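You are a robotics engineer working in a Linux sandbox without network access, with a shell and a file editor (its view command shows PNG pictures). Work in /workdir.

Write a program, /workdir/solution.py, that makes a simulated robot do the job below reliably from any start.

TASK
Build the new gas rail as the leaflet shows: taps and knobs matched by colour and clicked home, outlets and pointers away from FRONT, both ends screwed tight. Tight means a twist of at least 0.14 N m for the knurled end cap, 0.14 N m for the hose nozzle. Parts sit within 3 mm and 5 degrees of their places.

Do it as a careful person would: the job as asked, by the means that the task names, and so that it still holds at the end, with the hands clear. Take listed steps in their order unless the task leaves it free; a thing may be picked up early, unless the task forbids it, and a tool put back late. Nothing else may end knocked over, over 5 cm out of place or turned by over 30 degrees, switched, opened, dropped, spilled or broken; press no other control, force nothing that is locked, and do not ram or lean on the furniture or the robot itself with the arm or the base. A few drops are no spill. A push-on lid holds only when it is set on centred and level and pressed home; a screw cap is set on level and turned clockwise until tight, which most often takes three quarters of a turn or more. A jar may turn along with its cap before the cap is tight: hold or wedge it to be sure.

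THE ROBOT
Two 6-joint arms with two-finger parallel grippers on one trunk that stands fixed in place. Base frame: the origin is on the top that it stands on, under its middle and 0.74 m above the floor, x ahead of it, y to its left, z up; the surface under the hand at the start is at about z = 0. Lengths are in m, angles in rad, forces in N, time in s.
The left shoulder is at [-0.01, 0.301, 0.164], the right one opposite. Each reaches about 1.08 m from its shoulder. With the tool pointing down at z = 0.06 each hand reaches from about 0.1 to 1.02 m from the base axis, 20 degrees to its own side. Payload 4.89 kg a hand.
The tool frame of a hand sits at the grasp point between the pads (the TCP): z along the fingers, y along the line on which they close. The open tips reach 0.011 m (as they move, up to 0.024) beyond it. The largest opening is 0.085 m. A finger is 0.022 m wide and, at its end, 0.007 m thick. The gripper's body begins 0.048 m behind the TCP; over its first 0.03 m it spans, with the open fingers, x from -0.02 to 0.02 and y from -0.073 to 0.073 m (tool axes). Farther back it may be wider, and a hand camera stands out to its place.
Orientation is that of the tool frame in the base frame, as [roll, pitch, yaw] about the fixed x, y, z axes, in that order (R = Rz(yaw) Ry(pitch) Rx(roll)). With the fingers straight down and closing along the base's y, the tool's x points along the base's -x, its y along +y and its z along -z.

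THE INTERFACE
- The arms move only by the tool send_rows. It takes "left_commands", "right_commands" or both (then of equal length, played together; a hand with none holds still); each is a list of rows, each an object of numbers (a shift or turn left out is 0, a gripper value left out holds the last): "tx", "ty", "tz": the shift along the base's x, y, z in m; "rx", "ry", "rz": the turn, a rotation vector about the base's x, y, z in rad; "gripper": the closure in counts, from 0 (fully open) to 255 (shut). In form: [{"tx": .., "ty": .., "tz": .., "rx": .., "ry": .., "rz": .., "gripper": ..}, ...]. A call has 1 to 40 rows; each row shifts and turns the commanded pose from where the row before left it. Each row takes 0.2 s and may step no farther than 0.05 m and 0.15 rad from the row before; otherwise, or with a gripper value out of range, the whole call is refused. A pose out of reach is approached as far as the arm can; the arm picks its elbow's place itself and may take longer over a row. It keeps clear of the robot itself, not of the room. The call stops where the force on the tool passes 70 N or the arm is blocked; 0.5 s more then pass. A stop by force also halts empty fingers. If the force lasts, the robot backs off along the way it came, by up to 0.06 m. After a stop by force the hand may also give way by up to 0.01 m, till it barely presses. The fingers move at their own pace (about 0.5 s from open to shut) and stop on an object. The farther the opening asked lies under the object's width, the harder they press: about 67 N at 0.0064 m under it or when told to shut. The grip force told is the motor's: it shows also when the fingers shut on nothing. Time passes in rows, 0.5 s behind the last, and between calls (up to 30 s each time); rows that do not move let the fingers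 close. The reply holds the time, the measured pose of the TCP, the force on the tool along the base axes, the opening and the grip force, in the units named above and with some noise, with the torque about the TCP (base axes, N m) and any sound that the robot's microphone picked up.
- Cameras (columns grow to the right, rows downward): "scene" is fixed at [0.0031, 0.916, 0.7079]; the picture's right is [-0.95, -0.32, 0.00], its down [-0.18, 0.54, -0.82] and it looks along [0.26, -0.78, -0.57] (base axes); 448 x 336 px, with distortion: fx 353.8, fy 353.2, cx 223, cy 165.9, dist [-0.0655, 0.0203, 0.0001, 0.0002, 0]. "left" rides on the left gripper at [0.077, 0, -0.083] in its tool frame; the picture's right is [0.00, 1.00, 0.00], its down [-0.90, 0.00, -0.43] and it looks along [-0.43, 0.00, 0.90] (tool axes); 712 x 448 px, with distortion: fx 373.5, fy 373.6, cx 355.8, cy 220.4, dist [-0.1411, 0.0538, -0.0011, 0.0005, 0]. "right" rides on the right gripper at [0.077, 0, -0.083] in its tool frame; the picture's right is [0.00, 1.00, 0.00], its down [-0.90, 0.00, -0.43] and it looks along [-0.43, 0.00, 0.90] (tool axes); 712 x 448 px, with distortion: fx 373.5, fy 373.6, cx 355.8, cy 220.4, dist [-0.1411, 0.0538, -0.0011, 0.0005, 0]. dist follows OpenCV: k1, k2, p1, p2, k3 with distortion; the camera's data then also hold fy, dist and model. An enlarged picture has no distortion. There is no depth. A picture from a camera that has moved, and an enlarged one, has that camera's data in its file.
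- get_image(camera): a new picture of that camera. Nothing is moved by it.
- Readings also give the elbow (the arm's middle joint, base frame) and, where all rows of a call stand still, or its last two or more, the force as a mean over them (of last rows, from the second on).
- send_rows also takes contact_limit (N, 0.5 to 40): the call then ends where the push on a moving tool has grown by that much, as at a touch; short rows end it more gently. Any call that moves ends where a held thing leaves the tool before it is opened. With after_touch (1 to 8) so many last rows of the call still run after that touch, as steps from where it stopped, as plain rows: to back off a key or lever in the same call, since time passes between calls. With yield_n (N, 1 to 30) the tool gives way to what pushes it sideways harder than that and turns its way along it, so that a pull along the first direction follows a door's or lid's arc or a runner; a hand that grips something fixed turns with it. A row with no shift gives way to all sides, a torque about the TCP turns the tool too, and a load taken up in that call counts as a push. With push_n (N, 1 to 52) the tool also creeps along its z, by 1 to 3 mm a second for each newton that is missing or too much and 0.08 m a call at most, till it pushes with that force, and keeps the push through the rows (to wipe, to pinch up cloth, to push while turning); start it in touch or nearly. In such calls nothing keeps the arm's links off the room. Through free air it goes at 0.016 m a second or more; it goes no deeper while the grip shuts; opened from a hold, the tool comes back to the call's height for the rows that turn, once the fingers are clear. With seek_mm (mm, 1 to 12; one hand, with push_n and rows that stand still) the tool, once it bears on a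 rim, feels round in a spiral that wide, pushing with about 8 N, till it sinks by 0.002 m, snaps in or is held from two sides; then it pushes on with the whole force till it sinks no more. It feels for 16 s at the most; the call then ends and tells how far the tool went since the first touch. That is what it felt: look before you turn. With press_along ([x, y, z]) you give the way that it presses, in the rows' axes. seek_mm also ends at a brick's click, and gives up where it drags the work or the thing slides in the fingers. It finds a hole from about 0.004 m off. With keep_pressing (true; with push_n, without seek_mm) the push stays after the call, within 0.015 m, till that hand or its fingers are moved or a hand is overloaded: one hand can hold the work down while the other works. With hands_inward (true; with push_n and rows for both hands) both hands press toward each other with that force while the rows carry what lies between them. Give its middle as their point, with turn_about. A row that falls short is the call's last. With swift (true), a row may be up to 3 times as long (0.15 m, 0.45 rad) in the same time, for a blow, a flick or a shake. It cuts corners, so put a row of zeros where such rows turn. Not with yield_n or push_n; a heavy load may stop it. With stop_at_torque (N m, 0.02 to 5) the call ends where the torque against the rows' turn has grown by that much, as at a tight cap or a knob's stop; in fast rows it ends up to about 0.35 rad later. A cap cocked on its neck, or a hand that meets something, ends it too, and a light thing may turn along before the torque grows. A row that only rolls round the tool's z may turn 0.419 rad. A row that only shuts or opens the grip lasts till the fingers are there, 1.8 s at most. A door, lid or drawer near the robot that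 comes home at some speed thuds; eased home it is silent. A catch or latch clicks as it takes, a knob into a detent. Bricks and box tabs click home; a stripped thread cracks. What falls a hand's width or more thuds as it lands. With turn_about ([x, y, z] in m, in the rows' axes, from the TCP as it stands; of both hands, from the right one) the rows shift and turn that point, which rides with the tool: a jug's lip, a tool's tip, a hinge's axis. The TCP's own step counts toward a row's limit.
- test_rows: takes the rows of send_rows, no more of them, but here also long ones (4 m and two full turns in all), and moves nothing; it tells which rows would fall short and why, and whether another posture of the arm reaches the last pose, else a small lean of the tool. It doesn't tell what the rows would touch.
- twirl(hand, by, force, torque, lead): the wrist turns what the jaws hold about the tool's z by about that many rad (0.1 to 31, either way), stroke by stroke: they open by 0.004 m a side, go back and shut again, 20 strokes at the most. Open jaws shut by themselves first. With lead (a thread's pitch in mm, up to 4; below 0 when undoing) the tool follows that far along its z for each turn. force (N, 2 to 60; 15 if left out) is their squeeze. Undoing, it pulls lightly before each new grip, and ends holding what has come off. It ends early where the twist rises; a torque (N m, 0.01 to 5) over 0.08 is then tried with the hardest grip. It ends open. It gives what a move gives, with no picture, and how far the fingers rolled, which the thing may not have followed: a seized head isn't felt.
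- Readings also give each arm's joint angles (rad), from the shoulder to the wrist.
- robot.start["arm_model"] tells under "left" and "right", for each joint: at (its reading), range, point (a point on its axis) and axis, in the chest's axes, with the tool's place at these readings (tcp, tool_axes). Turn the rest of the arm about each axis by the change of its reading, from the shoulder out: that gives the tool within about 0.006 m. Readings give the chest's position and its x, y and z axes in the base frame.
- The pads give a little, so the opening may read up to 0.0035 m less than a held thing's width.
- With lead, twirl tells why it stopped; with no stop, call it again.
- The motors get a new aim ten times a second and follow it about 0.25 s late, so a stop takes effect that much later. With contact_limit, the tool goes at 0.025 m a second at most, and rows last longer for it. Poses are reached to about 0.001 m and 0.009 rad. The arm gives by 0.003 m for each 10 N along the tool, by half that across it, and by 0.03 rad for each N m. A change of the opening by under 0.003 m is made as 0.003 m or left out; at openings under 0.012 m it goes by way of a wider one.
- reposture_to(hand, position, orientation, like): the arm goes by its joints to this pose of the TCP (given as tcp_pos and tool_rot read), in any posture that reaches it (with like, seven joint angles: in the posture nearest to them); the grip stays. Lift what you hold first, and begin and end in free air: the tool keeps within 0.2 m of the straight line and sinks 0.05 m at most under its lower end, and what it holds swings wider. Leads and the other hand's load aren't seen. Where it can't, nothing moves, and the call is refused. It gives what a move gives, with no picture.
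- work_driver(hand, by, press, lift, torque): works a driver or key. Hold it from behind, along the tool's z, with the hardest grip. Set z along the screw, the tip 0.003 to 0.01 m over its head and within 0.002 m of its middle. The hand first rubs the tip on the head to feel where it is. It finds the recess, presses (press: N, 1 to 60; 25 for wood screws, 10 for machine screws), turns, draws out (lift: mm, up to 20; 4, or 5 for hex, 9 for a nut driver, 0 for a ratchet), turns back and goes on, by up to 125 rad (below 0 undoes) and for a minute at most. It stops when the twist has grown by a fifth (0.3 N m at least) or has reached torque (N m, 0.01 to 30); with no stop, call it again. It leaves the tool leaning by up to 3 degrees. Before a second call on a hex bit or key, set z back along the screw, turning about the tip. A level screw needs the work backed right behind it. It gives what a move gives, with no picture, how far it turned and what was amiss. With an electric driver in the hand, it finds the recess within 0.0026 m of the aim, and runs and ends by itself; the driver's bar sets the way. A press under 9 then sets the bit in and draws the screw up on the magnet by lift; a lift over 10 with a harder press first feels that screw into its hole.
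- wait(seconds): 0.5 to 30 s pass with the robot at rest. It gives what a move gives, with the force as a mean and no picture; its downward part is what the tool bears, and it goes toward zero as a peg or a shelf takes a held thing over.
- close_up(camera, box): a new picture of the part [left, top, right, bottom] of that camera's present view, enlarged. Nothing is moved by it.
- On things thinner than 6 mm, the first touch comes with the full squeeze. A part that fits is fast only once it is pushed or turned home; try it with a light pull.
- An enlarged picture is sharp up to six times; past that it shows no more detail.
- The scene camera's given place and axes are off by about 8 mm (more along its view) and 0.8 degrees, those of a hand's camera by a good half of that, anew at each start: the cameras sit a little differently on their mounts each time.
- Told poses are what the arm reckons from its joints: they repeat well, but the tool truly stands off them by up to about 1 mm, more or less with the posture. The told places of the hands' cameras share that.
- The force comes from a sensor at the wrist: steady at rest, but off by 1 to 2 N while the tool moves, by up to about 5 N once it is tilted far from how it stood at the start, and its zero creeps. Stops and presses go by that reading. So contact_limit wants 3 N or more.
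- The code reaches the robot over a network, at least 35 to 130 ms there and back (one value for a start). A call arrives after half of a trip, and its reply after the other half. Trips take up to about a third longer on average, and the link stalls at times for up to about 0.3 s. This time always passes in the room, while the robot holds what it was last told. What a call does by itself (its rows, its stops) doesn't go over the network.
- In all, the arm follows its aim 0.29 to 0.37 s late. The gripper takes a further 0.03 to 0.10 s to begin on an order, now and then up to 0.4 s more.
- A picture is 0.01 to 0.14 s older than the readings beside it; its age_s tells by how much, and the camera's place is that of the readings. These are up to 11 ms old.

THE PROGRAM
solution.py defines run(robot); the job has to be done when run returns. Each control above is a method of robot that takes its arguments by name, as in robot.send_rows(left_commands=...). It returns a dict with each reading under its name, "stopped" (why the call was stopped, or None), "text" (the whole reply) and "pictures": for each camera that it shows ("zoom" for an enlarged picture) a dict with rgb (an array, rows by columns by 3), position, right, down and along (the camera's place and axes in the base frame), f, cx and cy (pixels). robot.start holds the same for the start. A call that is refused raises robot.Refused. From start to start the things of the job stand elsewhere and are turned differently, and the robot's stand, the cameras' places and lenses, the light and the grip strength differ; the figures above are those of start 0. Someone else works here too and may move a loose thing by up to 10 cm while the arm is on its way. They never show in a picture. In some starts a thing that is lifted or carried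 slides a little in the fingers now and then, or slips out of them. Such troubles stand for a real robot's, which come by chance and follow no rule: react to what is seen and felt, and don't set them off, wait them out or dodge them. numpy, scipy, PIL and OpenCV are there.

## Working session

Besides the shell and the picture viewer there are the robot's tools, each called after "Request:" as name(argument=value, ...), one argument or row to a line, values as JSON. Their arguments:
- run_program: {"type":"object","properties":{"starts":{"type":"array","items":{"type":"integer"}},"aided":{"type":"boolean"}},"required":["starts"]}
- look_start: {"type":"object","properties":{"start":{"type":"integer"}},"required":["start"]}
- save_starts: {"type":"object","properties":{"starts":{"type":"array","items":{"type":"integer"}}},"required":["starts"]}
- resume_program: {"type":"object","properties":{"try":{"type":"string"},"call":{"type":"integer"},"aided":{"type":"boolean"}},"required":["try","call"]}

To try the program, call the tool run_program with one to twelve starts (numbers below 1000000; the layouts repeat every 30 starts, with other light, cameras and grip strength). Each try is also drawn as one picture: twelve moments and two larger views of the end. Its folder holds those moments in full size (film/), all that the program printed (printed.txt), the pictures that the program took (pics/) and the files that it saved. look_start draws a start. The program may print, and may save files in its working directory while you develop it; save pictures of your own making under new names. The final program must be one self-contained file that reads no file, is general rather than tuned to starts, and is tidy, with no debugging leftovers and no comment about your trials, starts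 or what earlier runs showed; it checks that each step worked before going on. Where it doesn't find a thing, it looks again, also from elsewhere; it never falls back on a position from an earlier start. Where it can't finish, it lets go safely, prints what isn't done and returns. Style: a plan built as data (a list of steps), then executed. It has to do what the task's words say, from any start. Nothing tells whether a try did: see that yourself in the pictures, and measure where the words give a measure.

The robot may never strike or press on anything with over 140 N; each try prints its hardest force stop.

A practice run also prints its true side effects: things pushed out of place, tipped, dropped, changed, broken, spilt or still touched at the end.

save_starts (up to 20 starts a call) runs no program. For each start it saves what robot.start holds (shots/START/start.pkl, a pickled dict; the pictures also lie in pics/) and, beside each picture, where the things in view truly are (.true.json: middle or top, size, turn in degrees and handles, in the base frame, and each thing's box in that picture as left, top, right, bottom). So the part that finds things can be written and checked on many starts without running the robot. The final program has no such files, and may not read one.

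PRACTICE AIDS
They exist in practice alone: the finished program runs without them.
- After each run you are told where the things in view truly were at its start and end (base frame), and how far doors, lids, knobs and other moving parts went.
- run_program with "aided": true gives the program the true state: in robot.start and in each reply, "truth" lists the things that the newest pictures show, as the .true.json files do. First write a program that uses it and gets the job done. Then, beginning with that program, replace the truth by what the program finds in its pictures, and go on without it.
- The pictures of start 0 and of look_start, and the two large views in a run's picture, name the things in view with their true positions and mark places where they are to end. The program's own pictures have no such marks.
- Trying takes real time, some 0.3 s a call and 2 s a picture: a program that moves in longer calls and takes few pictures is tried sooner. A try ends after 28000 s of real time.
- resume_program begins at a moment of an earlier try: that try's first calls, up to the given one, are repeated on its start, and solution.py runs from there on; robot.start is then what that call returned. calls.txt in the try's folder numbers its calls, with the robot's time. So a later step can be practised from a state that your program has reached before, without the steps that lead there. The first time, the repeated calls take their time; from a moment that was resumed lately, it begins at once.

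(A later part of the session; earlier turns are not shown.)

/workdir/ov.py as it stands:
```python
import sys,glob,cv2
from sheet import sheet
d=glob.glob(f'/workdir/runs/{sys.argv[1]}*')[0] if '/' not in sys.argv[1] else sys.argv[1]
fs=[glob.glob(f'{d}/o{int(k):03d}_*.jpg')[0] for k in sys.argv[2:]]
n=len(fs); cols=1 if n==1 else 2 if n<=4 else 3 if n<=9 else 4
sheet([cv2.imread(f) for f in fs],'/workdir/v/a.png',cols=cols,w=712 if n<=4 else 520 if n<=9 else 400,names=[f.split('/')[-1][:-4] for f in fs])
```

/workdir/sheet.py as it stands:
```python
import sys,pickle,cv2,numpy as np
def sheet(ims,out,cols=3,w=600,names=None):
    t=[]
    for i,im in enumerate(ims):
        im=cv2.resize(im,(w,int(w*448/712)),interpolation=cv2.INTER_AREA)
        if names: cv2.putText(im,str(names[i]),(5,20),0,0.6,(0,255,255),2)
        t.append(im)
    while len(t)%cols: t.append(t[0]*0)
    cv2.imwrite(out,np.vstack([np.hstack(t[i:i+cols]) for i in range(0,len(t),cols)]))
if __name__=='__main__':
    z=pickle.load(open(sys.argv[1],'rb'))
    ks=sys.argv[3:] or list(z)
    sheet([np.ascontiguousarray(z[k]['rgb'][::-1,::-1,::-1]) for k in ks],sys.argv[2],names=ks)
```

Request:
run_program(
  starts=[1,4,6,8,11,12,14,16,18,23],
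  aided=true,
)

```text
start 1: the program ran to its end; ended at 340 s after 301 calls; force stops 0; side effects: none; picture: runs/018_start1/film.png
truly, at the start (base frame, m): ignition switch middle [0.397, -0.102, 0.018], turned -145.0 degrees; ignition switch middle [0.196, -0.121, 0.018], turned -171.0 degrees; ignition switch middle [0.114, -0.259, 0.006], turned 111.0 degrees; small gas tap middle [0.392, 0.288, 0.047], turned 0.0 degrees; small control knob middle [0.392, -0.29, 0.025], turned -70.0 degrees; medium gas tap middle [0.312, 0.288, 0.047], turned 0.0 degrees; medium control knob middle [0.299, -0.307, 0.025], turned 168.0 degrees; large gas tap middle [0.232, 0.288, 0.047], turned 0.0 degrees; large control knob middle [0.232, -0.29, 0.025], turned -80.0 degrees; knurled end cap middle [0.34, 0.374, 0.023], turned 139.0 degrees; hose nozzle middle [0.399, 0.173, 0.026], turned -32.0 degrees; new gas manifold middle [0.322, 0.03, 0.051], turned -90.0 degrees; orange t-shirt middle [0.318, -0.478, 0.036], its own corners (two of the hem, then the upper outer ends) [[0.322, -0.557, 0.005], [0.314, -0.485, 0.005], [0.416, -0.429, 0.005], [0.241, -0.533, 0.005]], the middle of its top edge [0.341, -0.394, 0.009], 21% lying open; washing basket middle [0.327, -0.481, 0.04], turned 0.0 degrees; gas rail work board middle [0.322, 0.03, 0.014], turned -90.0 degrees; wok hob leaflet middle [0.591, -0.205, 0.133], turned -90.0 degrees
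truly, at the end (base frame, m): ignition switch middle [0.39, -0.107, 0.018], turned -147.0 degrees; ignition switch middle [0.196, -0.121, 0.018], turned -171.0 degrees; ignition switch middle [0.114, -0.259, 0.006], turned 111.0 degrees; small gas tap middle [0.389, 0.064, 0.032], turned 41.0 degrees; small control knob middle [0.379, 0.106, 0.024], turned -9.0 degrees; medium gas tap middle [0.328, 0.242, 0.035], turned -72.0 degrees; medium control knob middle [0.379, 0.025, 0.025], turned 167.0 degrees; large gas tap middle [0.413, -0.097, 0.027], turned -134.0 degrees; large control knob middle [0.312, -0.159, 0.025], turned -87.0 degrees; knurled end cap middle [0.381, 0.217, 0.025], turned -6.0 degrees; hose nozzle middle [0.415, 0.197, 0.026], turned 63.0 degrees; new gas manifold middle [0.322, 0.03, 0.051], turned -90.0 degrees; gas rail work board middle [0.322, 0.03, 0.014], turned -90.0 degrees; gas rail leaflet middle [0.593, 0.277, 0.133], turned -90.0 degrees; checked tea towel middle [0.355, 0.57, 0.021], its own corners [[0.211, 0.57, 0.001], [0.367, 0.506, 0.001], [0.453, 0.635, 0.001], [0.317, 0.613, 0.004]], 22% lying open; wok hob leaflet middle [0.591, -0.205, 0.133], turned -90.0 degrees

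start 4: the program ran to its end; ended at 358 s after 313 calls; force stops 0; side effects: none; picture: runs/018_start4/film.png
truly, at the start (base frame, m): ignition switch middle [0.506, -0.098, 0.018], turned 90.0 degrees; ignition switch middle [0.315, -0.148, 0.018], turned 89.0 degrees; ignition switch middle [0.087, -0.222, 0.006], turned 106.0 degrees; small gas tap middle [0.442, 0.338, 0.047], turned 0.0 degrees; small control knob middle [0.442, -0.24, 0.025], turned -70.0 degrees; medium gas tap middle [0.362, 0.338, 0.047], turned 0.0 degrees; medium control knob middle [0.362, -0.24, 0.025], turned -125.0 degrees; large gas tap middle [0.282, 0.338, 0.047], turned 0.0 degrees; knurled end cap middle [0.443, 0.252, 0.023], turned -14.0 degrees; hose nozzle middle [0.367, 0.449, 0.026], turned 121.0 degrees; orange t-shirt middle [0.368, -0.428, 0.036], its own corners (two of the hem, then the upper outer ends) [[0.372, -0.507, 0.005], [0.364, -0.435, 0.005], [0.466, -0.379, 0.005], [0.291, -0.483, 0.005]], the middle of its top edge [0.391, -0.344, 0.009], 21% lying open; washing basket middle [0.377, -0.431, 0.04], turned 0.0 degrees; wok hob leaflet middle [0.641, -0.155, 0.133], turned -90.0 degrees; new gas manifold middle [0.372, 0.08, 0.051], turned -90.0 degrees; gas rail leaflet middle [0.649, 0.312, 0.133], turned -89.0 degrees; gas rail work board middle [0.372, 0.08, 0.014], turned -90.0 degrees
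truly, at the end (base frame, m): ignition switch middle [0.506, -0.098, 0.018], turned 90.0 degrees; ignition switch middle [0.315, -0.148, 0.018], turned 89.0 degrees; ignition switch middle [0.087, -0.222, 0.006], turned 106.0 degrees; small gas tap middle [0.455, 0.203, 0.024], turned 176.0 degrees; small control knob middle [0.461, -0.176, 0.025], turned -73.0 degrees; medium gas tap middle [0.37, 0.293, 0.029], turned -76.0 degrees; medium control knob middle [0.362, -0.24, 0.025], turned -125.0 degrees; large gas tap middle [0.386, 0.055, 0.101], turned -74.0 degrees; large control knob middle [0.263, -0.251, 0.025], turned -77.0 degrees; knurled end cap middle [0.485, 0.233, 0.025], turned 178.0 degrees; hose nozzle middle [0.417, 0.069, 0.029], turned 138.0 degrees; new gas manifold middle [0.372, 0.08, 0.051], turned -90.0 degrees; gas rail work board middle [0.372, 0.08, 0.014], turned -90.0 degrees; wok hob leaflet middle [0.641, -0.155, 0.133], turned -90.0 degrees; gas rail leaflet middle [0.649, 0.312, 0.133], turned -89.0 degrees

start 6: the program ran to its end; ended at 510 s after 358 calls; force stops 0; side effects: rail nozzle is still touched; picture: runs/018_start6/film.png
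truly, at the start (base frame, m): ignition switch middle [0.487, -0.037, 0.018], turned -156.0 degrees; ignition switch middle [0.311, -0.172, 0.018], turned -159.0 degrees; ignition switch middle [0.236, -0.158, 0.018], turned -36.0 degrees; small gas tap middle [0.442, 0.338, 0.047], turned 0.0 degrees; small control knob middle [0.442, -0.24, 0.025], turned -70.0 degrees; medium gas tap middle [0.362, 0.338, 0.047], turned 0.0 degrees; medium control knob middle [0.362, -0.24, 0.025], turned -125.0 degrees; large gas tap middle [0.282, 0.338, 0.047], turned 0.0 degrees; large control knob middle [0.282, -0.24, 0.025], turned -80.0 degrees; knurled end cap middle [0.326, 0.46, 0.023], turned 108.0 degrees; hose nozzle middle [0.456, 0.221, 0.026], turned 55.0 degrees; orange t-shirt middle [0.368, -0.428, 0.036], its own corners (two of the hem, then the upper outer ends) [[0.372, -0.507, 0.005], [0.364, -0.435, 0.005], [0.466, -0.379, 0.005], [0.291, -0.483, 0.005]], the middle of its top edge [0.391, -0.344, 0.009], 21% lying open; washing basket middle [0.377, -0.431, 0.04], turned 0.0 degrees; wok hob leaflet middle [0.641, -0.155, 0.133], turned -90.0 degrees; new gas manifold middle [0.372, 0.08, 0.051], turned -90.0 degrees; gas rail work board middle [0.372, 0.08, 0.014], turned -90.0 degrees
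truly, at the end (base frame, m): ignition switch middle [0.487, -0.037, 0.018], turned -156.0 degrees; ignition switch middle [0.311, -0.172, 0.018], turned -159.0 degrees; ignition switch middle [0.236, -0.158, 0.018], turned -36.0 degrees; small gas tap middle [0.477, 0.276, 0.024], turned -139.0 degrees; small control knob middle [0.441, -0.238, 0.025], turned -70.0 degrees; medium gas tap middle [0.409, 0.33, 0.041], turned -166.0 degrees; medium control knob middle [0.391, -0.181, 0.025], turned -117.0 degrees; large gas tap middle [0.381, 0.037, 0.101], turned -82.0 degrees; large control knob middle [0.302, -0.218, 0.025], turned -81.0 degrees; knurled end cap middle [0.332, 0.308, 0.039], turned 89.0 degrees; hose nozzle middle [0.45, 0.224, 0.026], turned 152.0 degrees; gas rail work board middle [0.372, 0.08, 0.014], turned -90.0 degrees; new gas manifold middle [0.372, 0.08, 0.051], turned -90.0 degrees; gas rail leaflet middle [0.648, 0.355, 0.133], turned -90.0 degrees; checked tea towel middle [0.405, 0.62, 0.021], its own corners [[0.261, 0.62, 0.001], [0.417, 0.556, 0.001], [0.503, 0.685, 0.001], [0.367, 0.663, 0.004]], 22% lying open; wok hob leaflet middle [0.641, -0.155, 0.133], turned -90.0 degrees
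71 Setback: the left camera could not be calibrated
102 Setback: the left camera could not be calibrated
132 Setback: the left camera could not be calibrated
163 Setback: the left camera could not be calibrated
193 Setback: the left camera could not be calibrated

start 8: the program ran to its end; ended at 351 s after 283 calls; force stops 0; side effects: none; picture: runs/018_start8/film.png
truly, at the start (base frame, m): ignition switch middle [0.48, -0.018, 0.018], turned 8.0 degrees; ignition switch middle [0.328, -0.072, 0.018], turned -72.0 degrees; ignition switch middle [0.224, -0.125, 0.018], turned -39.0 degrees; small gas tap middle [0.442, 0.388, 0.047], turned 0.0 degrees; small control knob middle [0.442, -0.19, 0.025], turned -70.0 degrees; medium gas tap middle [0.362, 0.388, 0.047], turned 0.0 degrees; medium control knob middle [0.367, -0.204, 0.025], turned -4.0 degrees; large gas tap middle [0.282, 0.388, 0.047], turned 0.0 degrees; large control knob middle [0.266, -0.188, 0.025], turned 36.0 degrees; knurled end cap middle [0.36, 0.466, 0.023], turned -66.0 degrees; hose nozzle middle [0.47, 0.227, 0.026], turned 3.0 degrees; new gas manifold middle [0.372, 0.13, 0.051], turned -90.0 degrees; gas rail leaflet middle [0.643, 0.37, 0.133], turned -90.0 degrees; wok hob leaflet middle [0.641, -0.105, 0.133], turned -90.0 degrees; gas rail work board middle [0.372, 0.13, 0.014], turned -90.0 degrees; orange t-shirt middle [0.368, -0.378, 0.036], its own corners (two of the hem, then the upper outer ends) [[0.372, -0.457, 0.005], [0.364, -0.385, 0.005], [0.466, -0.329, 0.005], [0.291, -0.433, 0.005]], the middle of its top edge [0.391, -0.294, 0.009], 21% lying open
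truly, at the end (base frame, m): ignition switch middle [0.48, -0.018, 0.018], turned 8.0 degrees; ignition switch middle [0.328, -0.072, 0.018], turned -72.0 degrees; ignition switch middle [0.224, -0.125, 0.018], turned -39.0 degrees; small gas tap middle [0.427, 0.294, 0.043], turned -45.0 degrees; small control knob middle [0.475, 0.062, 0.025], turned -69.0 degrees; medium gas tap middle [0.335, 0.386, 0.041], turned 91.0 degrees; medium control knob middle [0.497, 0.023, 0.025], turned -29.0 degrees; large gas tap middle [0.281, 0.388, 0.047], turned 0.0 degrees; large control knob middle [0.319, -0.12, 0.025], turned 118.0 degrees; knurled end cap middle [0.382, 0.325, 0.023], turned -69.0 degrees; hose nozzle middle [0.479, 0.234, 0.036], turned 158.0 degrees; new gas manifold middle [0.372, 0.13, 0.051], turned -90.0 degrees; gas rail work board middle [0.372, 0.13, 0.014], turned -90.0 degrees; gas rail leaflet middle [0.643, 0.37, 0.133], turned -90.0 degrees; wok hob leaflet middle [0.641, -0.105, 0.133], turned -90.0 degrees

start 11: the program ran to its end; ended at 382 s after 328 calls; force stops 0; side effects: none; picture: runs/018_start11/film.png
truly, at the start (base frame, m): ignition switch middle [0.447, 0.192, 0.018], turned -96.0 degrees; ignition switch middle [0.337, -0.078, 0.018], turned -176.0 degrees; ignition switch middle [0.255, -0.064, 0.018], turned 169.0 degrees; small gas tap middle [0.442, 0.388, 0.047], turned 0.0 degrees; small control knob middle [0.442, -0.19, 0.025], turned -70.0 degrees; medium gas tap middle [0.362, 0.388, 0.047], turned 0.0 degrees; medium control knob middle [0.362, -0.19, 0.025], turned -125.0 degrees; large gas tap middle [0.282, 0.388, 0.047], turned 0.0 degrees; large control knob middle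 [0.282, -0.19, 0.025], turned -80.0 degrees; knurled end cap middle [0.308, 0.439, 0.023], turned -102.0 degrees; hose nozzle middle [0.473, 0.26, 0.026], turned 86.0 degrees; gas rail leaflet middle [0.646, 0.333, 0.133], turned -89.0 degrees; wok hob leaflet middle [0.641, -0.105, 0.133], turned -90.0 degrees; new gas manifold middle [0.372, 0.13, 0.051], turned -90.0 degrees; orange t-shirt middle [0.368, -0.378, 0.036], its own corners (two of the hem, then the upper outer ends) [[0.372, -0.457, 0.005], [0.364, -0.385, 0.005], [0.466, -0.329, 0.005], [0.291, -0.433, 0.005]], the middle of its top edge [0.391, -0.294, 0.009], 21% lying open; gas rail work board middle [0.372, 0.13, 0.014], turned -90.0 degrees
truly, at the end (base frame, m): ignition switch middle [0.54, 0.169, 0.012], turned -118.0 degrees; ignition switch middle [0.337, -0.078, 0.018], turned -176.0 degrees; ignition switch middle [0.255, -0.064, 0.018], turned 169.0 degrees; small gas tap middle [0.443, 0.388, 0.047], turned 0.0 degrees; small control knob middle [0.438, 0.097, 0.025], turned -85.0 degrees; medium gas tap middle [0.362, 0.388, 0.047], turned 7.0 degrees; medium control knob middle [0.4, -0.095, 0.025], turned -113.0 degrees; large gas tap middle [0.531, 0.101, 0.026], turned 177.0 degrees; large control knob middle [0.282, -0.19, 0.025], turned -79.0 degrees; knurled end cap middle [0.369, 0.337, 0.023], turned 124.0 degrees; hose nozzle middle [0.541, 0.253, 0.014], turned -4.0 degrees; new gas manifold middle [0.372, 0.13, 0.051], turned -90.0 degrees; gas rail work board middle [0.372, 0.13, 0.014], turned -90.0 degrees; gas rail leaflet middle [0.654, 0.334, 0.133], turned -90.0 degrees; wok hob leaflet middle [0.642, -0.105, 0.133], turned -90.0 degrees; checked tea towel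 middle [0.405, 0.67, 0.021], its own corners [[0.261, 0.67, 0.001], [0.417, 0.606, 0.001], [0.503, 0.735, 0.001], [0.367, 0.713, 0.004]], 22% lying open

start 12: the program ran to its end; ended at 332 s after 298 calls; force stops 0; side effects: none; picture: runs/018_start12/film.png
truly, at the start (base frame, m): ignition switch middle [0.461, 0.118, 0.018], turned 122.0 degrees; ignition switch middle [0.299, -0.117, 0.018], turned -104.0 degrees; ignition switch middle [0.252, -0.225, 0.018], turned -123.0 degrees; small gas tap middle [0.442, 0.288, 0.047], turned 0.0 degrees; small control knob middle [0.442, -0.29, 0.025], turned -70.0 degrees; medium gas tap middle [0.362, 0.288, 0.047], turned 0.0 degrees; medium control knob middle [0.362, -0.29, 0.025], turned -125.0 degrees; large gas tap middle [0.282, 0.288, 0.047], turned 0.0 degrees; large control knob middle [0.282, -0.29, 0.025], turned -80.0 degrees; knurled end cap middle [0.41, 0.232, 0.023], turned 8.0 degrees; hose nozzle middle [0.491, 0.209, 0.026], turned -123.0 degrees; gas rail leaflet middle [0.641, 0.265, 0.133], turned -90.0 degrees; wok hob leaflet middle [0.641, -0.205, 0.133], turned -90.0 degrees; orange t-shirt middle [0.368, -0.478, 0.036], its own corners (two of the hem, then the upper outer ends) [[0.372, -0.557, 0.005], [0.364, -0.485, 0.005], [0.466, -0.429, 0.005], [0.291, -0.533, 0.005]], the middle of its top edge [0.391, -0.394, 0.009], 21% lying open; new gas manifold middle [0.372, 0.03, 0.051], turned -90.0 degrees; washing basket middle [0.377, -0.481, 0.04], turned 0.0 degrees
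truly, at the end (base frame, m): ignition switch middle [0.467, 0.113, 0.018], turned 125.0 degrees; ignition switch middle [0.297, -0.118, 0.018], turned -106.0 degrees; ignition switch middle [0.252, -0.225, 0.018], turned -124.0 degrees; small gas tap middle [0.545, 0.14, 0.022], turned 171.0 degrees; small control knob middle [0.458, -0.105, 0.025], turned -79.0 degrees; medium gas tap middle [0.411, 0.28, 0.041], turned -156.0 degrees; medium control knob middle [0.393, -0.199, 0.025], turned 91.0 degrees; large gas tap middle [0.463, 0.154, 0.026], turned 22.0 degrees; large control knob middle [0.197, -0.092, 0.019], turned -102.0 degrees; knurled end cap middle [0.378, 0.24, 0.023], turned 4.0 degrees; hose nozzle middle [0.507, 0.197, 0.024], turned -47.0 degrees; gas rail leaflet middle [0.649, 0.265, 0.133], turned -89.0 degrees; new gas manifold middle [0.372, 0.03, 0.051], turned -90.0 degrees; gas rail work board middle [0.372, 0.03, 0.014], turned -90.0 degrees; checked tea towel middle [0.405, 0.57, 0.021], its own corners [[0.261, 0.57, 0.001], [0.417, 0.506, 0.001], [0.503, 0.634, 0.001], [0.368, 0.613, 0.004]], 22% lying open; wok hob leaflet middle [0.646, -0.204, 0.133], turned -91.0 degrees

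start 14: the program ran to its end; ended at 409 s after 329 calls; force stops 0; side effects: none; picture: runs/018_start14/film.png
truly, at the start (base frame, m): ignition switch middle [0.434, -0.086, 0.018], turned 32.0 degrees; ignition switch middle [0.294, -0.275, 0.018], turned 27.0 degrees; ignition switch middle [0.178, -0.256, 0.018], turned -67.0 degrees; small gas tap middle [0.392, 0.238, 0.047], turned 0.0 degrees; small control knob middle [0.392, -0.34, 0.025], turned -70.0 degrees; medium gas tap middle [0.312, 0.238, 0.047], turned 0.0 degrees; medium control knob middle [0.327, -0.341, 0.025], turned 43.0 degrees; large gas tap middle [0.232, 0.238, 0.047], turned 0.0 degrees; large control knob middle [0.232, -0.34, 0.025], turned -80.0 degrees; knurled end cap middle [0.441, 0.347, 0.023], turned -23.0 degrees; hose nozzle middle [0.398, 0.293, 0.026], turned 62.0 degrees; orange t-shirt middle [0.318, -0.528, 0.036], its own corners (two of the hem, then the upper outer ends) [[0.322, -0.607, 0.005], [0.314, -0.535, 0.005], [0.416, -0.479, 0.005], [0.241, -0.583, 0.005]], the middle of its top edge [0.341, -0.444, 0.009], 21% lying open; washing basket middle [0.327, -0.531, 0.04], turned 0.0 degrees; new gas manifold middle [0.322, -0.02, 0.051], turned -90.0 degrees; wok hob leaflet middle [0.591, -0.255, 0.133], turned -90.0 degrees; gas rail work board middle [0.322, -0.02, 0.014], turned -90.0 degrees
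truly, at the end (base frame, m): ignition switch middle [0.434, -0.086, 0.018], turned 32.0 degrees; ignition switch middle [0.296, -0.275, 0.018], turned 27.0 degrees; ignition switch middle [0.178, -0.256, 0.018], turned -67.0 degrees; small gas tap middle [0.394, 0.16, 0.032], turned 18.0 degrees; small control knob middle [0.422, -0.236, 0.025], turned -76.0 degrees; medium gas tap middle [0.496, 0.125, 0.025], turned -178.0 degrees; medium control knob middle [0.388, -0.15, 0.025], turned -143.0 degrees; large gas tap middle [0.256, 0.132, 0.034], turned 23.0 degrees; large control knob middle [0.357, -0.213, 0.026], turned -12.0 degrees; knurled end cap middle [0.39, 0.232, 0.039], turned -9.0 degrees; hose nozzle middle [0.368, -0.045, 0.029], turned -117.0 degrees; new gas manifold middle [0.322, -0.02, 0.051], turned -90.0 degrees; gas rail work board middle [0.322, -0.02, 0.014], turned -90.0 degrees; wok hob leaflet middle [0.591, -0.255, 0.133], turned -90.0 degrees; gas rail leaflet middle [0.599, 0.216, 0.133], turned -90.0 degrees

start 16: the program ran to its end; ended at 349 s after 315 calls; force stops 0; side effects: none; picture: runs/018_start16/film.png
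truly, at the start (base frame, m): ignition switch middle [0.511, 0.091, 0.018], turned 60.0 degrees; ignition switch middle [0.361, -0.223, 0.018], turned -179.0 degrees; ignition switch middle [0.251, -0.161, 0.018], turned -179.0 degrees; small gas tap middle [0.442, 0.288, 0.047], turned 0.0 degrees; small control knob middle [0.439, -0.309, 0.025], turned 55.0 degrees; medium gas tap middle [0.362, 0.288, 0.047], turned 0.0 degrees; medium control knob middle [0.371, -0.308, 0.025], turned -146.0 degrees; large gas tap middle [0.282, 0.288, 0.047], turned 0.0 degrees; large control knob middle [0.282, -0.29, 0.025], turned -80.0 degrees; knurled end cap middle [0.498, 0.195, 0.023], turned -67.0 degrees; hose nozzle middle [0.368, 0.394, 0.026], turned -144.0 degrees; wok hob leaflet middle [0.641, -0.205, 0.133], turned -90.0 degrees; gas rail leaflet middle [0.649, 0.293, 0.133], turned -90.0 degrees; new gas manifold middle [0.372, 0.03, 0.051], turned -90.0 degrees; gas rail work board middle [0.372, 0.03, 0.014], turned -90.0 degrees; orange t-shirt middle [0.368, -0.478, 0.036], its own corners (two of the hem, then the upper outer ends) [[0.372, -0.557, 0.005], [0.364, -0.485, 0.005], [0.466, -0.429, 0.005], [0.291, -0.533, 0.005]], the middle of its top edge [0.391, -0.394, 0.009], 21% lying open
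truly, at the end (base frame, m): ignition switch middle [0.512, 0.092, 0.018], turned 59.0 degrees; ignition switch middle [0.361, -0.223, 0.018], turned -179.0 degrees; ignition switch middle [0.251, -0.161, 0.018], turned -179.0 degrees; small gas tap middle [0.451, 0.138, 0.024], turned -152.0 degrees; small control knob middle [0.466, -0.189, 0.025], turned 14.0 degrees; medium gas tap middle [0.503, 0.06, 0.025], turned 15.0 degrees; medium control knob middle [0.385, -0.272, 0.025], turned -139.0 degrees; large gas tap middle [0.423, 0.051, 0.028], turned -20.0 degrees; large control knob middle [0.302, -0.261, 0.025], turned -82.0 degrees; knurled end cap middle [0.457, 0.204, 0.025], turned 174.0 degrees; hose nozzle middle [0.462, 0.103, 0.029], turned -1.0 degrees; new gas manifold middle [0.372, 0.03, 0.051], turned -90.0 degrees; gas rail work board middle [0.372, 0.03, 0.014], turned -90.0 degrees; gas rail leaflet middle [0.649, 0.293, 0.133], turned -90.0 degrees; wok hob leaflet middle [0.641, -0.205, 0.133], turned -90.0 degrees

start 18: the program ran to its end; ended at 357 s after 307 calls; force stops 0; side effects: none; picture: runs/018_start18/film.png
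truly, at the start (base frame, m): ignition switch middle [0.502, -0.067, 0.018], turned 72.0 degrees; ignition switch middle [0.268, -0.127, 0.018], turned -79.0 degrees; ignition switch middle [0.226, -0.224, 0.018], turned -13.0 degrees; small gas tap middle [0.442, 0.288, 0.047], turned 0.0 degrees; small control knob middle [0.426, -0.306, 0.025], turned -72.0 degrees; medium gas tap middle [0.362, 0.288, 0.047], turned 0.0 degrees; medium control knob middle [0.362, -0.29, 0.025], turned -125.0 degrees; large gas tap middle [0.282, 0.288, 0.047], turned 0.0 degrees; large control knob middle [0.282, -0.29, 0.025], turned -80.0 degrees; knurled end cap middle [0.417, 0.375, 0.023], turned -5.0 degrees; hose nozzle middle [0.391, 0.471, 0.014], turned 76.0 degrees; new gas manifold middle [0.372, 0.03, 0.051], turned -90.0 degrees; wok hob leaflet middle [0.641, -0.205, 0.133], turned -90.0 degrees; gas rail leaflet middle [0.642, 0.244, 0.133], turned -91.0 degrees; gas rail work board middle [0.372, 0.03, 0.014], turned -90.0 degrees; orange t-shirt middle [0.368, -0.478, 0.036], its own corners (two of the hem, then the upper outer ends) [[0.372, -0.557, 0.005], [0.364, -0.485, 0.005], [0.466, -0.429, 0.005], [0.291, -0.533, 0.005]], the middle of its top edge [0.391, -0.394, 0.009], 21% lying open
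truly, at the end (base frame, m): ignition switch middle [0.502, -0.067, 0.018], turned 72.0 degrees; ignition switch middle [0.268, -0.127, 0.018], turned -79.0 degrees; ignition switch middle [0.226, -0.224, 0.018], turned -13.0 degrees; small gas tap middle [0.494, 0.235, 0.024], turned 15.0 degrees; small control knob middle [0.453, -0.112, 0.025], turned -80.0 degrees; medium gas tap middle [0.418, 0.216, 0.025], turned -145.0 degrees; medium control knob middle [0.372, 0.03, 0.097], turned -90.0 degrees; large gas tap middle [0.426, 0.111, 0.027], turned -169.0 degrees; large control knob middle [0.371, -0.043, 0.097], turned -90.0 degrees; knurled end cap middle [0.359, 0.398, 0.023], turned -6.0 degrees; hose nozzle middle [0.357, 0.457, 0.014], turned 51.0 degrees; checked tea towel middle [0.405, 0.57, 0.021], its own corners [[0.261, 0.57, 0.001], [0.417, 0.506, 0.001], [0.503, 0.634, 0.001], [0.368, 0.613, 0.004]], 22% lying open; red tape gun middle [0.288, 0.765, 0.029], turned 0.0 degrees; gas rail leaflet middle [0.642, 0.244, 0.133], turned -91.0 degrees; gas rail work board middle [0.372, 0.03, 0.014], turned -90.0 degrees; new gas manifold middle [0.372, 0.03, 0.051], turned -90.0 degrees

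start 23: the program ran to its end; ended at 395 s after 327 calls; force stops 0; side effects: none; picture: runs/018_start23/film.png
truly, at the start (base frame, m): ignition switch middle [0.456, -0.386, 0.018], turned 114.0 degrees; ignition switch middle [0.29, -0.238, 0.018], turned -26.0 degrees; ignition switch middle [0.184, -0.206, 0.018], turned -167.0 degrees; small gas tap middle [0.392, 0.238, 0.047], turned 0.0 degrees; small control knob middle [0.38, -0.33, 0.025], turned -50.0 degrees; medium gas tap middle [0.312, 0.238, 0.047], turned 0.0 degrees; medium control knob middle [0.297, -0.34, 0.025], turned 175.0 degrees; large gas tap middle [0.232, 0.238, 0.047], turned 0.0 degrees; large control knob middle [0.232, -0.34, 0.025], turned -80.0 degrees; knurled end cap middle [0.297, 0.358, 0.023], turned 20.0 degrees; hose nozzle middle [0.361, 0.374, 0.026], turned -23.0 degrees; new gas manifold middle [0.322, -0.02, 0.051], turned -90.0 degrees; gas rail work board middle [0.322, -0.02, 0.014], turned -90.0 degrees; wok hob leaflet middle [0.591, -0.255, 0.133], turned -90.0 degrees; orange t-shirt middle [0.318, -0.528, 0.036], its own corners (two of the hem, then the upper outer ends) [[0.322, -0.607, 0.005], [0.314, -0.535, 0.005], [0.416, -0.479, 0.005], [0.241, -0.583, 0.005]], the middle of its top edge [0.341, -0.444, 0.009], 21% lying open; gas rail leaflet middle [0.591, 0.215, 0.133], turned -90.0 degrees
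truly, at the end (base frame, m): ignition switch middle [0.456, -0.386, 0.018], turned 114.0 degrees; ignition switch middle [0.29, -0.238, 0.018], turned -26.0 degrees; ignition switch middle [0.184, -0.206, 0.018], turned -167.0 degrees; small gas tap middle [0.482, 0.094, 0.024], turned 162.0 degrees; small control knob middle [0.411, -0.204, 0.025], turned -65.0 degrees; medium gas tap middle [0.376, 0.176, 0.025], turned -100.0 degrees; medium control knob middle [0.317, -0.295, 0.025], turned -170.0 degrees; large gas tap middle [0.335, -0.062, 0.101], turned -81.0 degrees; large control knob middle [0.311, -0.199, 0.033], turned -36.0 degrees; knurled end cap middle [0.325, 0.158, 0.023], turned 29.0 degrees; hose nozzle middle [0.417, -0.013, 0.026], turned 100.0 degrees; new gas manifold middle [0.322, -0.02, 0.051], turned -90.0 degrees; gas rail work board middle [0.322, -0.02, 0.014], turned -90.0 degrees; gas rail leaflet middle [0.591, 0.215, 0.133], turned -90.0 degrees; wok hob leaflet middle [0.591, -0.255, 0.133], turned -90.0 degrees
```

```bash
cd /workdir && for d in runs/018_*; do echo $d; grep "CAL\|!!" $d/log.txt | cut -c1-170; done; grep -v " \. " runs/018_start6/log.txt | sed -n '/set_up left/,+12p' | head -30 | cut -c1-220
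```

```text
runs/018_start1
  22.1 #15   CAL 4 [321.6  30.8   0. ] tilt0 z>-102 x>0 0.12 [-1.1 -4.2 -5.8] [ 0.1 -0.2 -0.4] 1.2s
  59.3 #48   CAL 4 [322.3  29.7   0. ] tilt0 z>-50 x>0 0.10 [-4.7  3.8 -2. ] [0.2 0.1 0.2] 1.2s
 340.0 #301  !! the hose nozzle is not where it was seen
runs/018_start11
  19.9 #15   CAL 4 [371.9 130.3   0. ] tilt0 z>-64 x>-0 0.15 [0.9 0.9 2. ] [-0.   0.3  0.2] 1.2s
  61.9 #51   CAL 4 [371.5 130.6   0. ] tilt0 z>-84 x>-0 0.21 [ -3.8  -1.4 -10.8] [-0.2  0.6  0.9] 1.3s
runs/018_start12
  20.3 #15   CAL 4 [370.6  29.6  -0. ] tilt0 z>42 x>0 0.07 [-2.3  1.  -4.9] [-0.1  0.8 -0.7] 1.2s
  57.4 #47   CAL 4 [372.6  28.6  -0. ] tilt0 z>85 x>0 0.09 [ 0.1 -1.5  6.5] [ 0.   0.8 -0.1] 1.2s
 332.0 #298  !! the hose nozzle is not where it was seen
runs/018_start14
  22.6 #15   CAL 4 [322.8 -20.7   0. ] tilt0 z>-151 x>-0 0.17 [-1.3  1.9  2.3] [ 0.4 -0.1  0.4] 1.2s
  71.9 #55   CAL 4 [323.1 -19.2   0. ] tilt0 z>71 x>0 0.20 [-1.2  1.   6.6] [-0.7  0.7  0.2] 1.1s
runs/018_start16
  19.9 #15   CAL 4 [372.   30.2   0. ] tilt0 z>-42 x>-0 0.09 [-2.9  2.8 -3. ] [0.  0.7 0.1] 1.3s
  57.5 #48   CAL 4 [372.1  30.5   0. ] tilt0 z>163 x>0 0.17 [-2.1  2.3  4.2] [ 0.1 -0.1  0.1] 1.1s
runs/018_start18
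  21.0 #15   CAL 4 [372.7  31.2   0. ] tilt0 z>72 x>-0 0.12 [-1.1 -0.4  5.7] [0.4 0.3 0.2] 1.2s
  65.2 #53   CAL 4 [372.  31.   0.] tilt0 z>-81 x>-0 0.20 [ 0.9  1.1 -8.3] [ 0.2 -0.1  0. ] 1.3s
 316.6 #274  !! the fingers did not close on the end cap
runs/018_start23
  21.6 #15   CAL 4 [322.  -19.4  -0. ] tilt0 z>-172 x>-0 0.19 [-0.3  2.2 -0.7] [0.3 0.3 0.3] 1.3s
  62.1 #50   CAL 4 [322.2 -18.7   0. ] tilt0 z>1 x>0 0.32 [-1.5 -0.7  5.6] [-0.1  0.2  0.1] 1.1s
runs/018_start4
  20.2 #15   CAL 4 [372.3  81.8  -0. ] tilt0 z>8 x>0 0.20 [ 2.4  0.7 -0.5] [ 0.   0.3 -0.4] 1.2s
  59.9 #50   CAL 4 [370.6  80.2  -0. ] tilt0 z>9 x>0 0.24 [ 1.   1.7 -1. ] [ 0.1  0.4 -0. ] 1.1s
 310.4 #279  !! the end cap slipped out of the fingers
runs/018_start6
  20.5 #15   CAL 4 [372.   80.6   0. ] tilt0 z>-170 x>-0 0.23 [-4.8  0.4  5.7] [-0.2 -0.2  0.6] 1.2s
  71.4 #45   CAL 3 [ 369.3 -358.9    0. ] tilt0 z>-159 x>87 0.41 [13.5  6.3  2.2] [ 0.3 -0.3  2.1] 0.8s
  71.4 #45  !! Setback: the left camera could not be calibrated
 101.7 #56   CAL 3 [ 365.3 -363.3    0. ] tilt0 z>86 x>88 0.29 [23.9  4.4  2. ] [ 0.8 -1.2  2. ] 0.9s
 101.7 #56  !! Setback: the left camera could not be calibrated
 132.1 #67   CAL 3 [ 363.2 -359.1    0. ] tilt0 z>120 x>88 0.31 [12.6  8.1  1.3] [ 0.7 -0.1  2.8] 1.0s
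 132.1 #67  !! Setback: the left camera could not be calibrated
 162.6 #78   CAL 3 [ 363.3 -358.3    0. ] tilt0 z>105 x>87 0.36 [13.2  7.4  3.3] [ 0.4 -0.3  3. ] 0.8s
 162.6 #78  !! Setback: the left camera could not be calibrated
 193.0 #89   CAL 3 [ 365.3 -358.9    0. ] tilt0 z>69 x>88 0.32 [12.9  7.5  2.1] [ 0.6 -0.2  2.6] 0.7s
 193.0 #89  !! Setback: the left camera could not be calibrated
 211.8 #102   CAL 4 [371.   80.6   0. ] tilt0 z>22 x>-0 0.22 [ 0.7 -1.9  3.9] [0.3 0.  0.2] 1.1s
 510.3 #358  !! Traceback (most recent call last):
runs/018_start8
  20.4 #15   CAL 4 [372.6 129.9  -0. ] tilt0 z>10 x>0 0.28 [ 4.2  2.  -3.9] [-0.2  0.2 -0.2] 1.3s
  61.0 #48   CAL 4 [373.2 130.2   0. ] tilt0 z>159 x>-0 0.09 [-2.9  0.5 -0.2] [0.2 0.  0.4] 1.2s
 187.9 #150  !! the fingers met something on their way down
 349.9 #282  !! the hose nozzle slipped out of the fingers
  36.7 #32  == set_up left
  48.0 #37   RAIL 0.24 [375.2  80.4   0. ] [-0.3 -1.1  0. ] -179.86 o014 0.1s
  48.0 #37   RAIL 0.31 [374.4  79.6   0. ] [1.5 0.6 0. ] -0.08 o015 0.1s
  48.0 #37   RAIL 0.14 [ 380.5 -372.    -0. ] [-0.7 -0.3 -0. ] -90.76 o016 0.1s
  48.0 #37   RAIL 0.45 [ 380.5 -372.    -0. ] [-0.7 -0.3 -0. ] 89.24 o017 0.1s
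  71.4 #45   CAL 3 [ 369.3 -358.9    0. ] tilt0 z>-159 x>87 0.41 [13.5  6.3  2.2] [ 0.3 -0.3  2.1] 0.8s
  71.4 #45  !! Setback: the left camera could not be calibrated
  71.4 #45  == recover
  71.4 #45   == scan [49.4 -1.8]
  71.4 #45  == set_up left
  78.2 #48   RAIL 0.37 [375.   79.2   0. ] [0.  0.1 0. ] 0.05 o018 0.1s
  78.2 #48   RAIL 0.24 [375.   80.4   0. ] [ 0.1 -1.2  0. ] -179.90 o019 0.1s
  78.2 #48   RAIL 0.14 [ 381.2 -373.4    0. ] [-1.3 -0.6  0. ] -90.11 o020 0.1s
 101.7 #56  == set_up left
 108.7 #59   RAIL 0.24 [375.1  80.2   0. ] [ 0.1 -0.9  0. ] -179.78 o022 0.1s
 108.7 #59   RAIL 0.38 [375.  79.   0.] [-0.   0.4  0. ] 0.17 o023 0.1s
 108.7 #59   RAIL 0.14 [ 380.1 -373.6   -0. ] [ 0.4 -0.3 -0. ] -90.07 o024 0.1s
 108.7 #59   RAIL 0.46 [ 380.1 -373.6   -0. ] [ 0.4 -0.3 -0. ] 89.93 o025 0.1s
 132.1 #67   CAL 3 [ 363.2 -359.1    0. ] tilt0 z>120 x>88 0.31 [12.6  8.1  1.3] [ 0.7 -0.1  2.8] 1.0s
 132.1 #67  !! Setback: the left camera could not be calibrated
 132.1 #67  == recover
 132.1 #67   == scan [49.9 -2. ]
 132.1 #67  == set_up left
 139.1 #70   RAIL 0.24 [374.8  80.3   0. ] [ 0.  -0.8  0. ] -179.91 o026 0.1s
 139.1 #70   RAIL 0.25 [374.9  78.9   0. ] [0.1 0.4 0. ] 0.02 o027 0.1s
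 139.1 #70   RAIL 0.14 [ 380.  -373.7   -0. ] [ 0.2 -1.1 -0. ] -90.05 o028 0.1s
 162.6 #78  == set_up left
 169.6 #81   RAIL 0.36 [375.   79.2   0. ] [-0.1  0.5  0. ] 0.04 o030 0.1s
 169.6 #81   RAIL 0.24 [375.   80.3   0. ] [-0.1 -1.   0. ] -179.92 o031 0.1s
 169.6 #81   RAIL 0.14 [ 380.  -373.5   -0. ] [-0.  -0.4 -0. ] -90.03 o032 0.1s
```

```bash
cd /workdir && python ov.py 018_start6 15 17; tail -20 runs/018_start6/log.txt | cut -c1-200; for d in runs/018_* runs/017_*; do echo -n "$d "; grep -A6 "== set_up" $d/log.txt | grep RAIL | awk '{printf "%s ", $4}'; echo; done
```

```text
 475.6 #334  . r 1 [0. 0. 0.] 0.00 142  -> [375.7 313.8 121.7] F [-0.5  0.7 -0.1] Tz -0.05 w 38.4 0 q -0.33  
 481.0 #337  . r 14 [-30.3 -99.3 189.4] 1.43 0  -> [345.4 214.5 311.3] F [-0.4  1.7 -0.2] Tz 0.06 w 85.1 0 q 0.79  
 481.0 #338  TRUE {'name': 'knurled end cap', 'centre': [0.332, 0.308, 0.039], 'yaw': 89.0, 'tilt': 180}
 483.8 #340  . r 8 [  20.9   92.8 -159.5] 0.00 0  -> [367.1 307.1 151.1] F [-0.7  1.5  0.2] Tz 0.07 w 85.1 0 q 0.85  
 486.5 #343  . r 8 [  -0.8 -119.8    0.7] 0.01 0  -> [365.4 187.6 152.1] F [-0.4  1.9  0.2] Tz 0.06 w 85.1 0 q 0.74  
 489.2 #346  . r 8 [-109.1  119.7   -0.3] 0.01 0  -> [256.6 307.  151.5] F [-0.2  1.4  0.4] Tz 0.06 w 85.1 0 q 0.96  
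 496.9 #349   . r 32 [  43.7 -601.   468.5] 0.45 0  -> [ 300.  -293.3  620.5] F [-0.2  0.9  0.1] Tz -0.06 w 85.1 0 q -0.04  
 496.9 #350  GRIP hose nozzle left cost 2.6 lean 40 slant 50 open 43 tool [456.4 222.2  38.3] hold [-3.8  0.  19.9] [0.76, -0.0, -0.65] stopover False 0.3s
 503.2 #352  . l 26 [ 156.6  -72.1 -491.6] 2.26 126  -> [456.7 221.9 129.2] F [ 0.5  0.2 -0.9] Tz -0.01 w 42.9 0 q -2.45  
 503.2 #353  ID hose nozzle 0.49 [442.  211.4  26.1] tilt86 z>55 x>-126 1 o104 TRUE hose nozzle [ 9.  11.6 -0.1] y154.0 t86 0.7s
 503.2 #354  GRIP hose nozzle left cost 2.2 lean 40 slant 46 open 43 tool [450.5 223.5  37.7] hold [-3.9 -0.  18.4] [0.72, 0.0, -0.69] stopover False 0.2s
 506.3 #356  . l 5 [ -6.2   1.6 -56.5] 0.00 126  -> [450.2 223.   72.3] F [ 0.3  0.2 -0.6] Tz 0.0 w 42.9 0 q -2.45  
 508.5 #357  . l 7 [  0.    0.  -34.6] 0.00  cont=6 -> [449.8 223.5  38.3] F [ 0.5  0.2 -0.7] Tz -0.01 w 42.9 0 q -2.46  
 510.3 #358  . l 1 [0. 0. 0.] 0.00 255  -> [449.8 223.5  38.6] F [-0.3  0.3 -0.4] Tz 0.01 w 26.9 63 q -2.46  
 510.3 #358  !! Traceback (most recent call last):
  File "/workdir/collect18.py", line 22, in run
    k=int(len(poses)*rng.uniform(0,.85))
          ~~~^^^^^^^
TypeError: object of type 'NoneType' has no len()

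runs/018_start1 0.22 0.52 0.23 0.51 
runs/018_start11 0.24 0.62 0.22 0.57 
runs/018_start12 0.64 0.24 0.47 0.23 
runs/018_start14 0.22 0.52 0.22 0.60 
runs/018_start16 0.53 0.24 0.24 0.52 
runs/018_start18 0.76 0.23 0.02 0.06 0.22 0.62 
runs/018_start23 0.23 0.59 0.22 0.52 
runs/018_start4 0.24 0.77 0.11 0.35 0.24 0.68 
runs/018_start6 0.23 0.39 0.24 0.31 0.14 0.45 0.37 0.24 0.14 0.46 0.24 0.38 0.14 0.46 0.24 0.25 0.14 0.46 0.36 0.24 0.14 0.46 0.24 0.37 
runs/018_start8 0.75 0.24 0.24 0.63 
runs/017_start10 0.47 0.22 0.09 0.31 0.23 0.53 0.11 0.38 
runs/017_start13 0.22 0.71 0.46 0.22 
runs/017_start15 0.24 0.79 0.81 0.24 
runs/017_start17 0.22 0.59 0.75 0.24 
runs/017_start19 0.23 0.50 0.56 0.23 
runs/017_start20 0.24 0.80 0.22 0.58 
runs/017_start21 0.56 0.22 0.50 0.21 
runs/017_start25 0.73 0.23 0.53 0.23 
runs/017_start26 0.24 0.80 0.24 0.81 
runs/017_start3 0.24 0.80 0.55 0.23 
runs/017_start7 0.35 0.21 0.22 0.56 
runs/017_start9 0.76 0.23 0.57 0.23 
```

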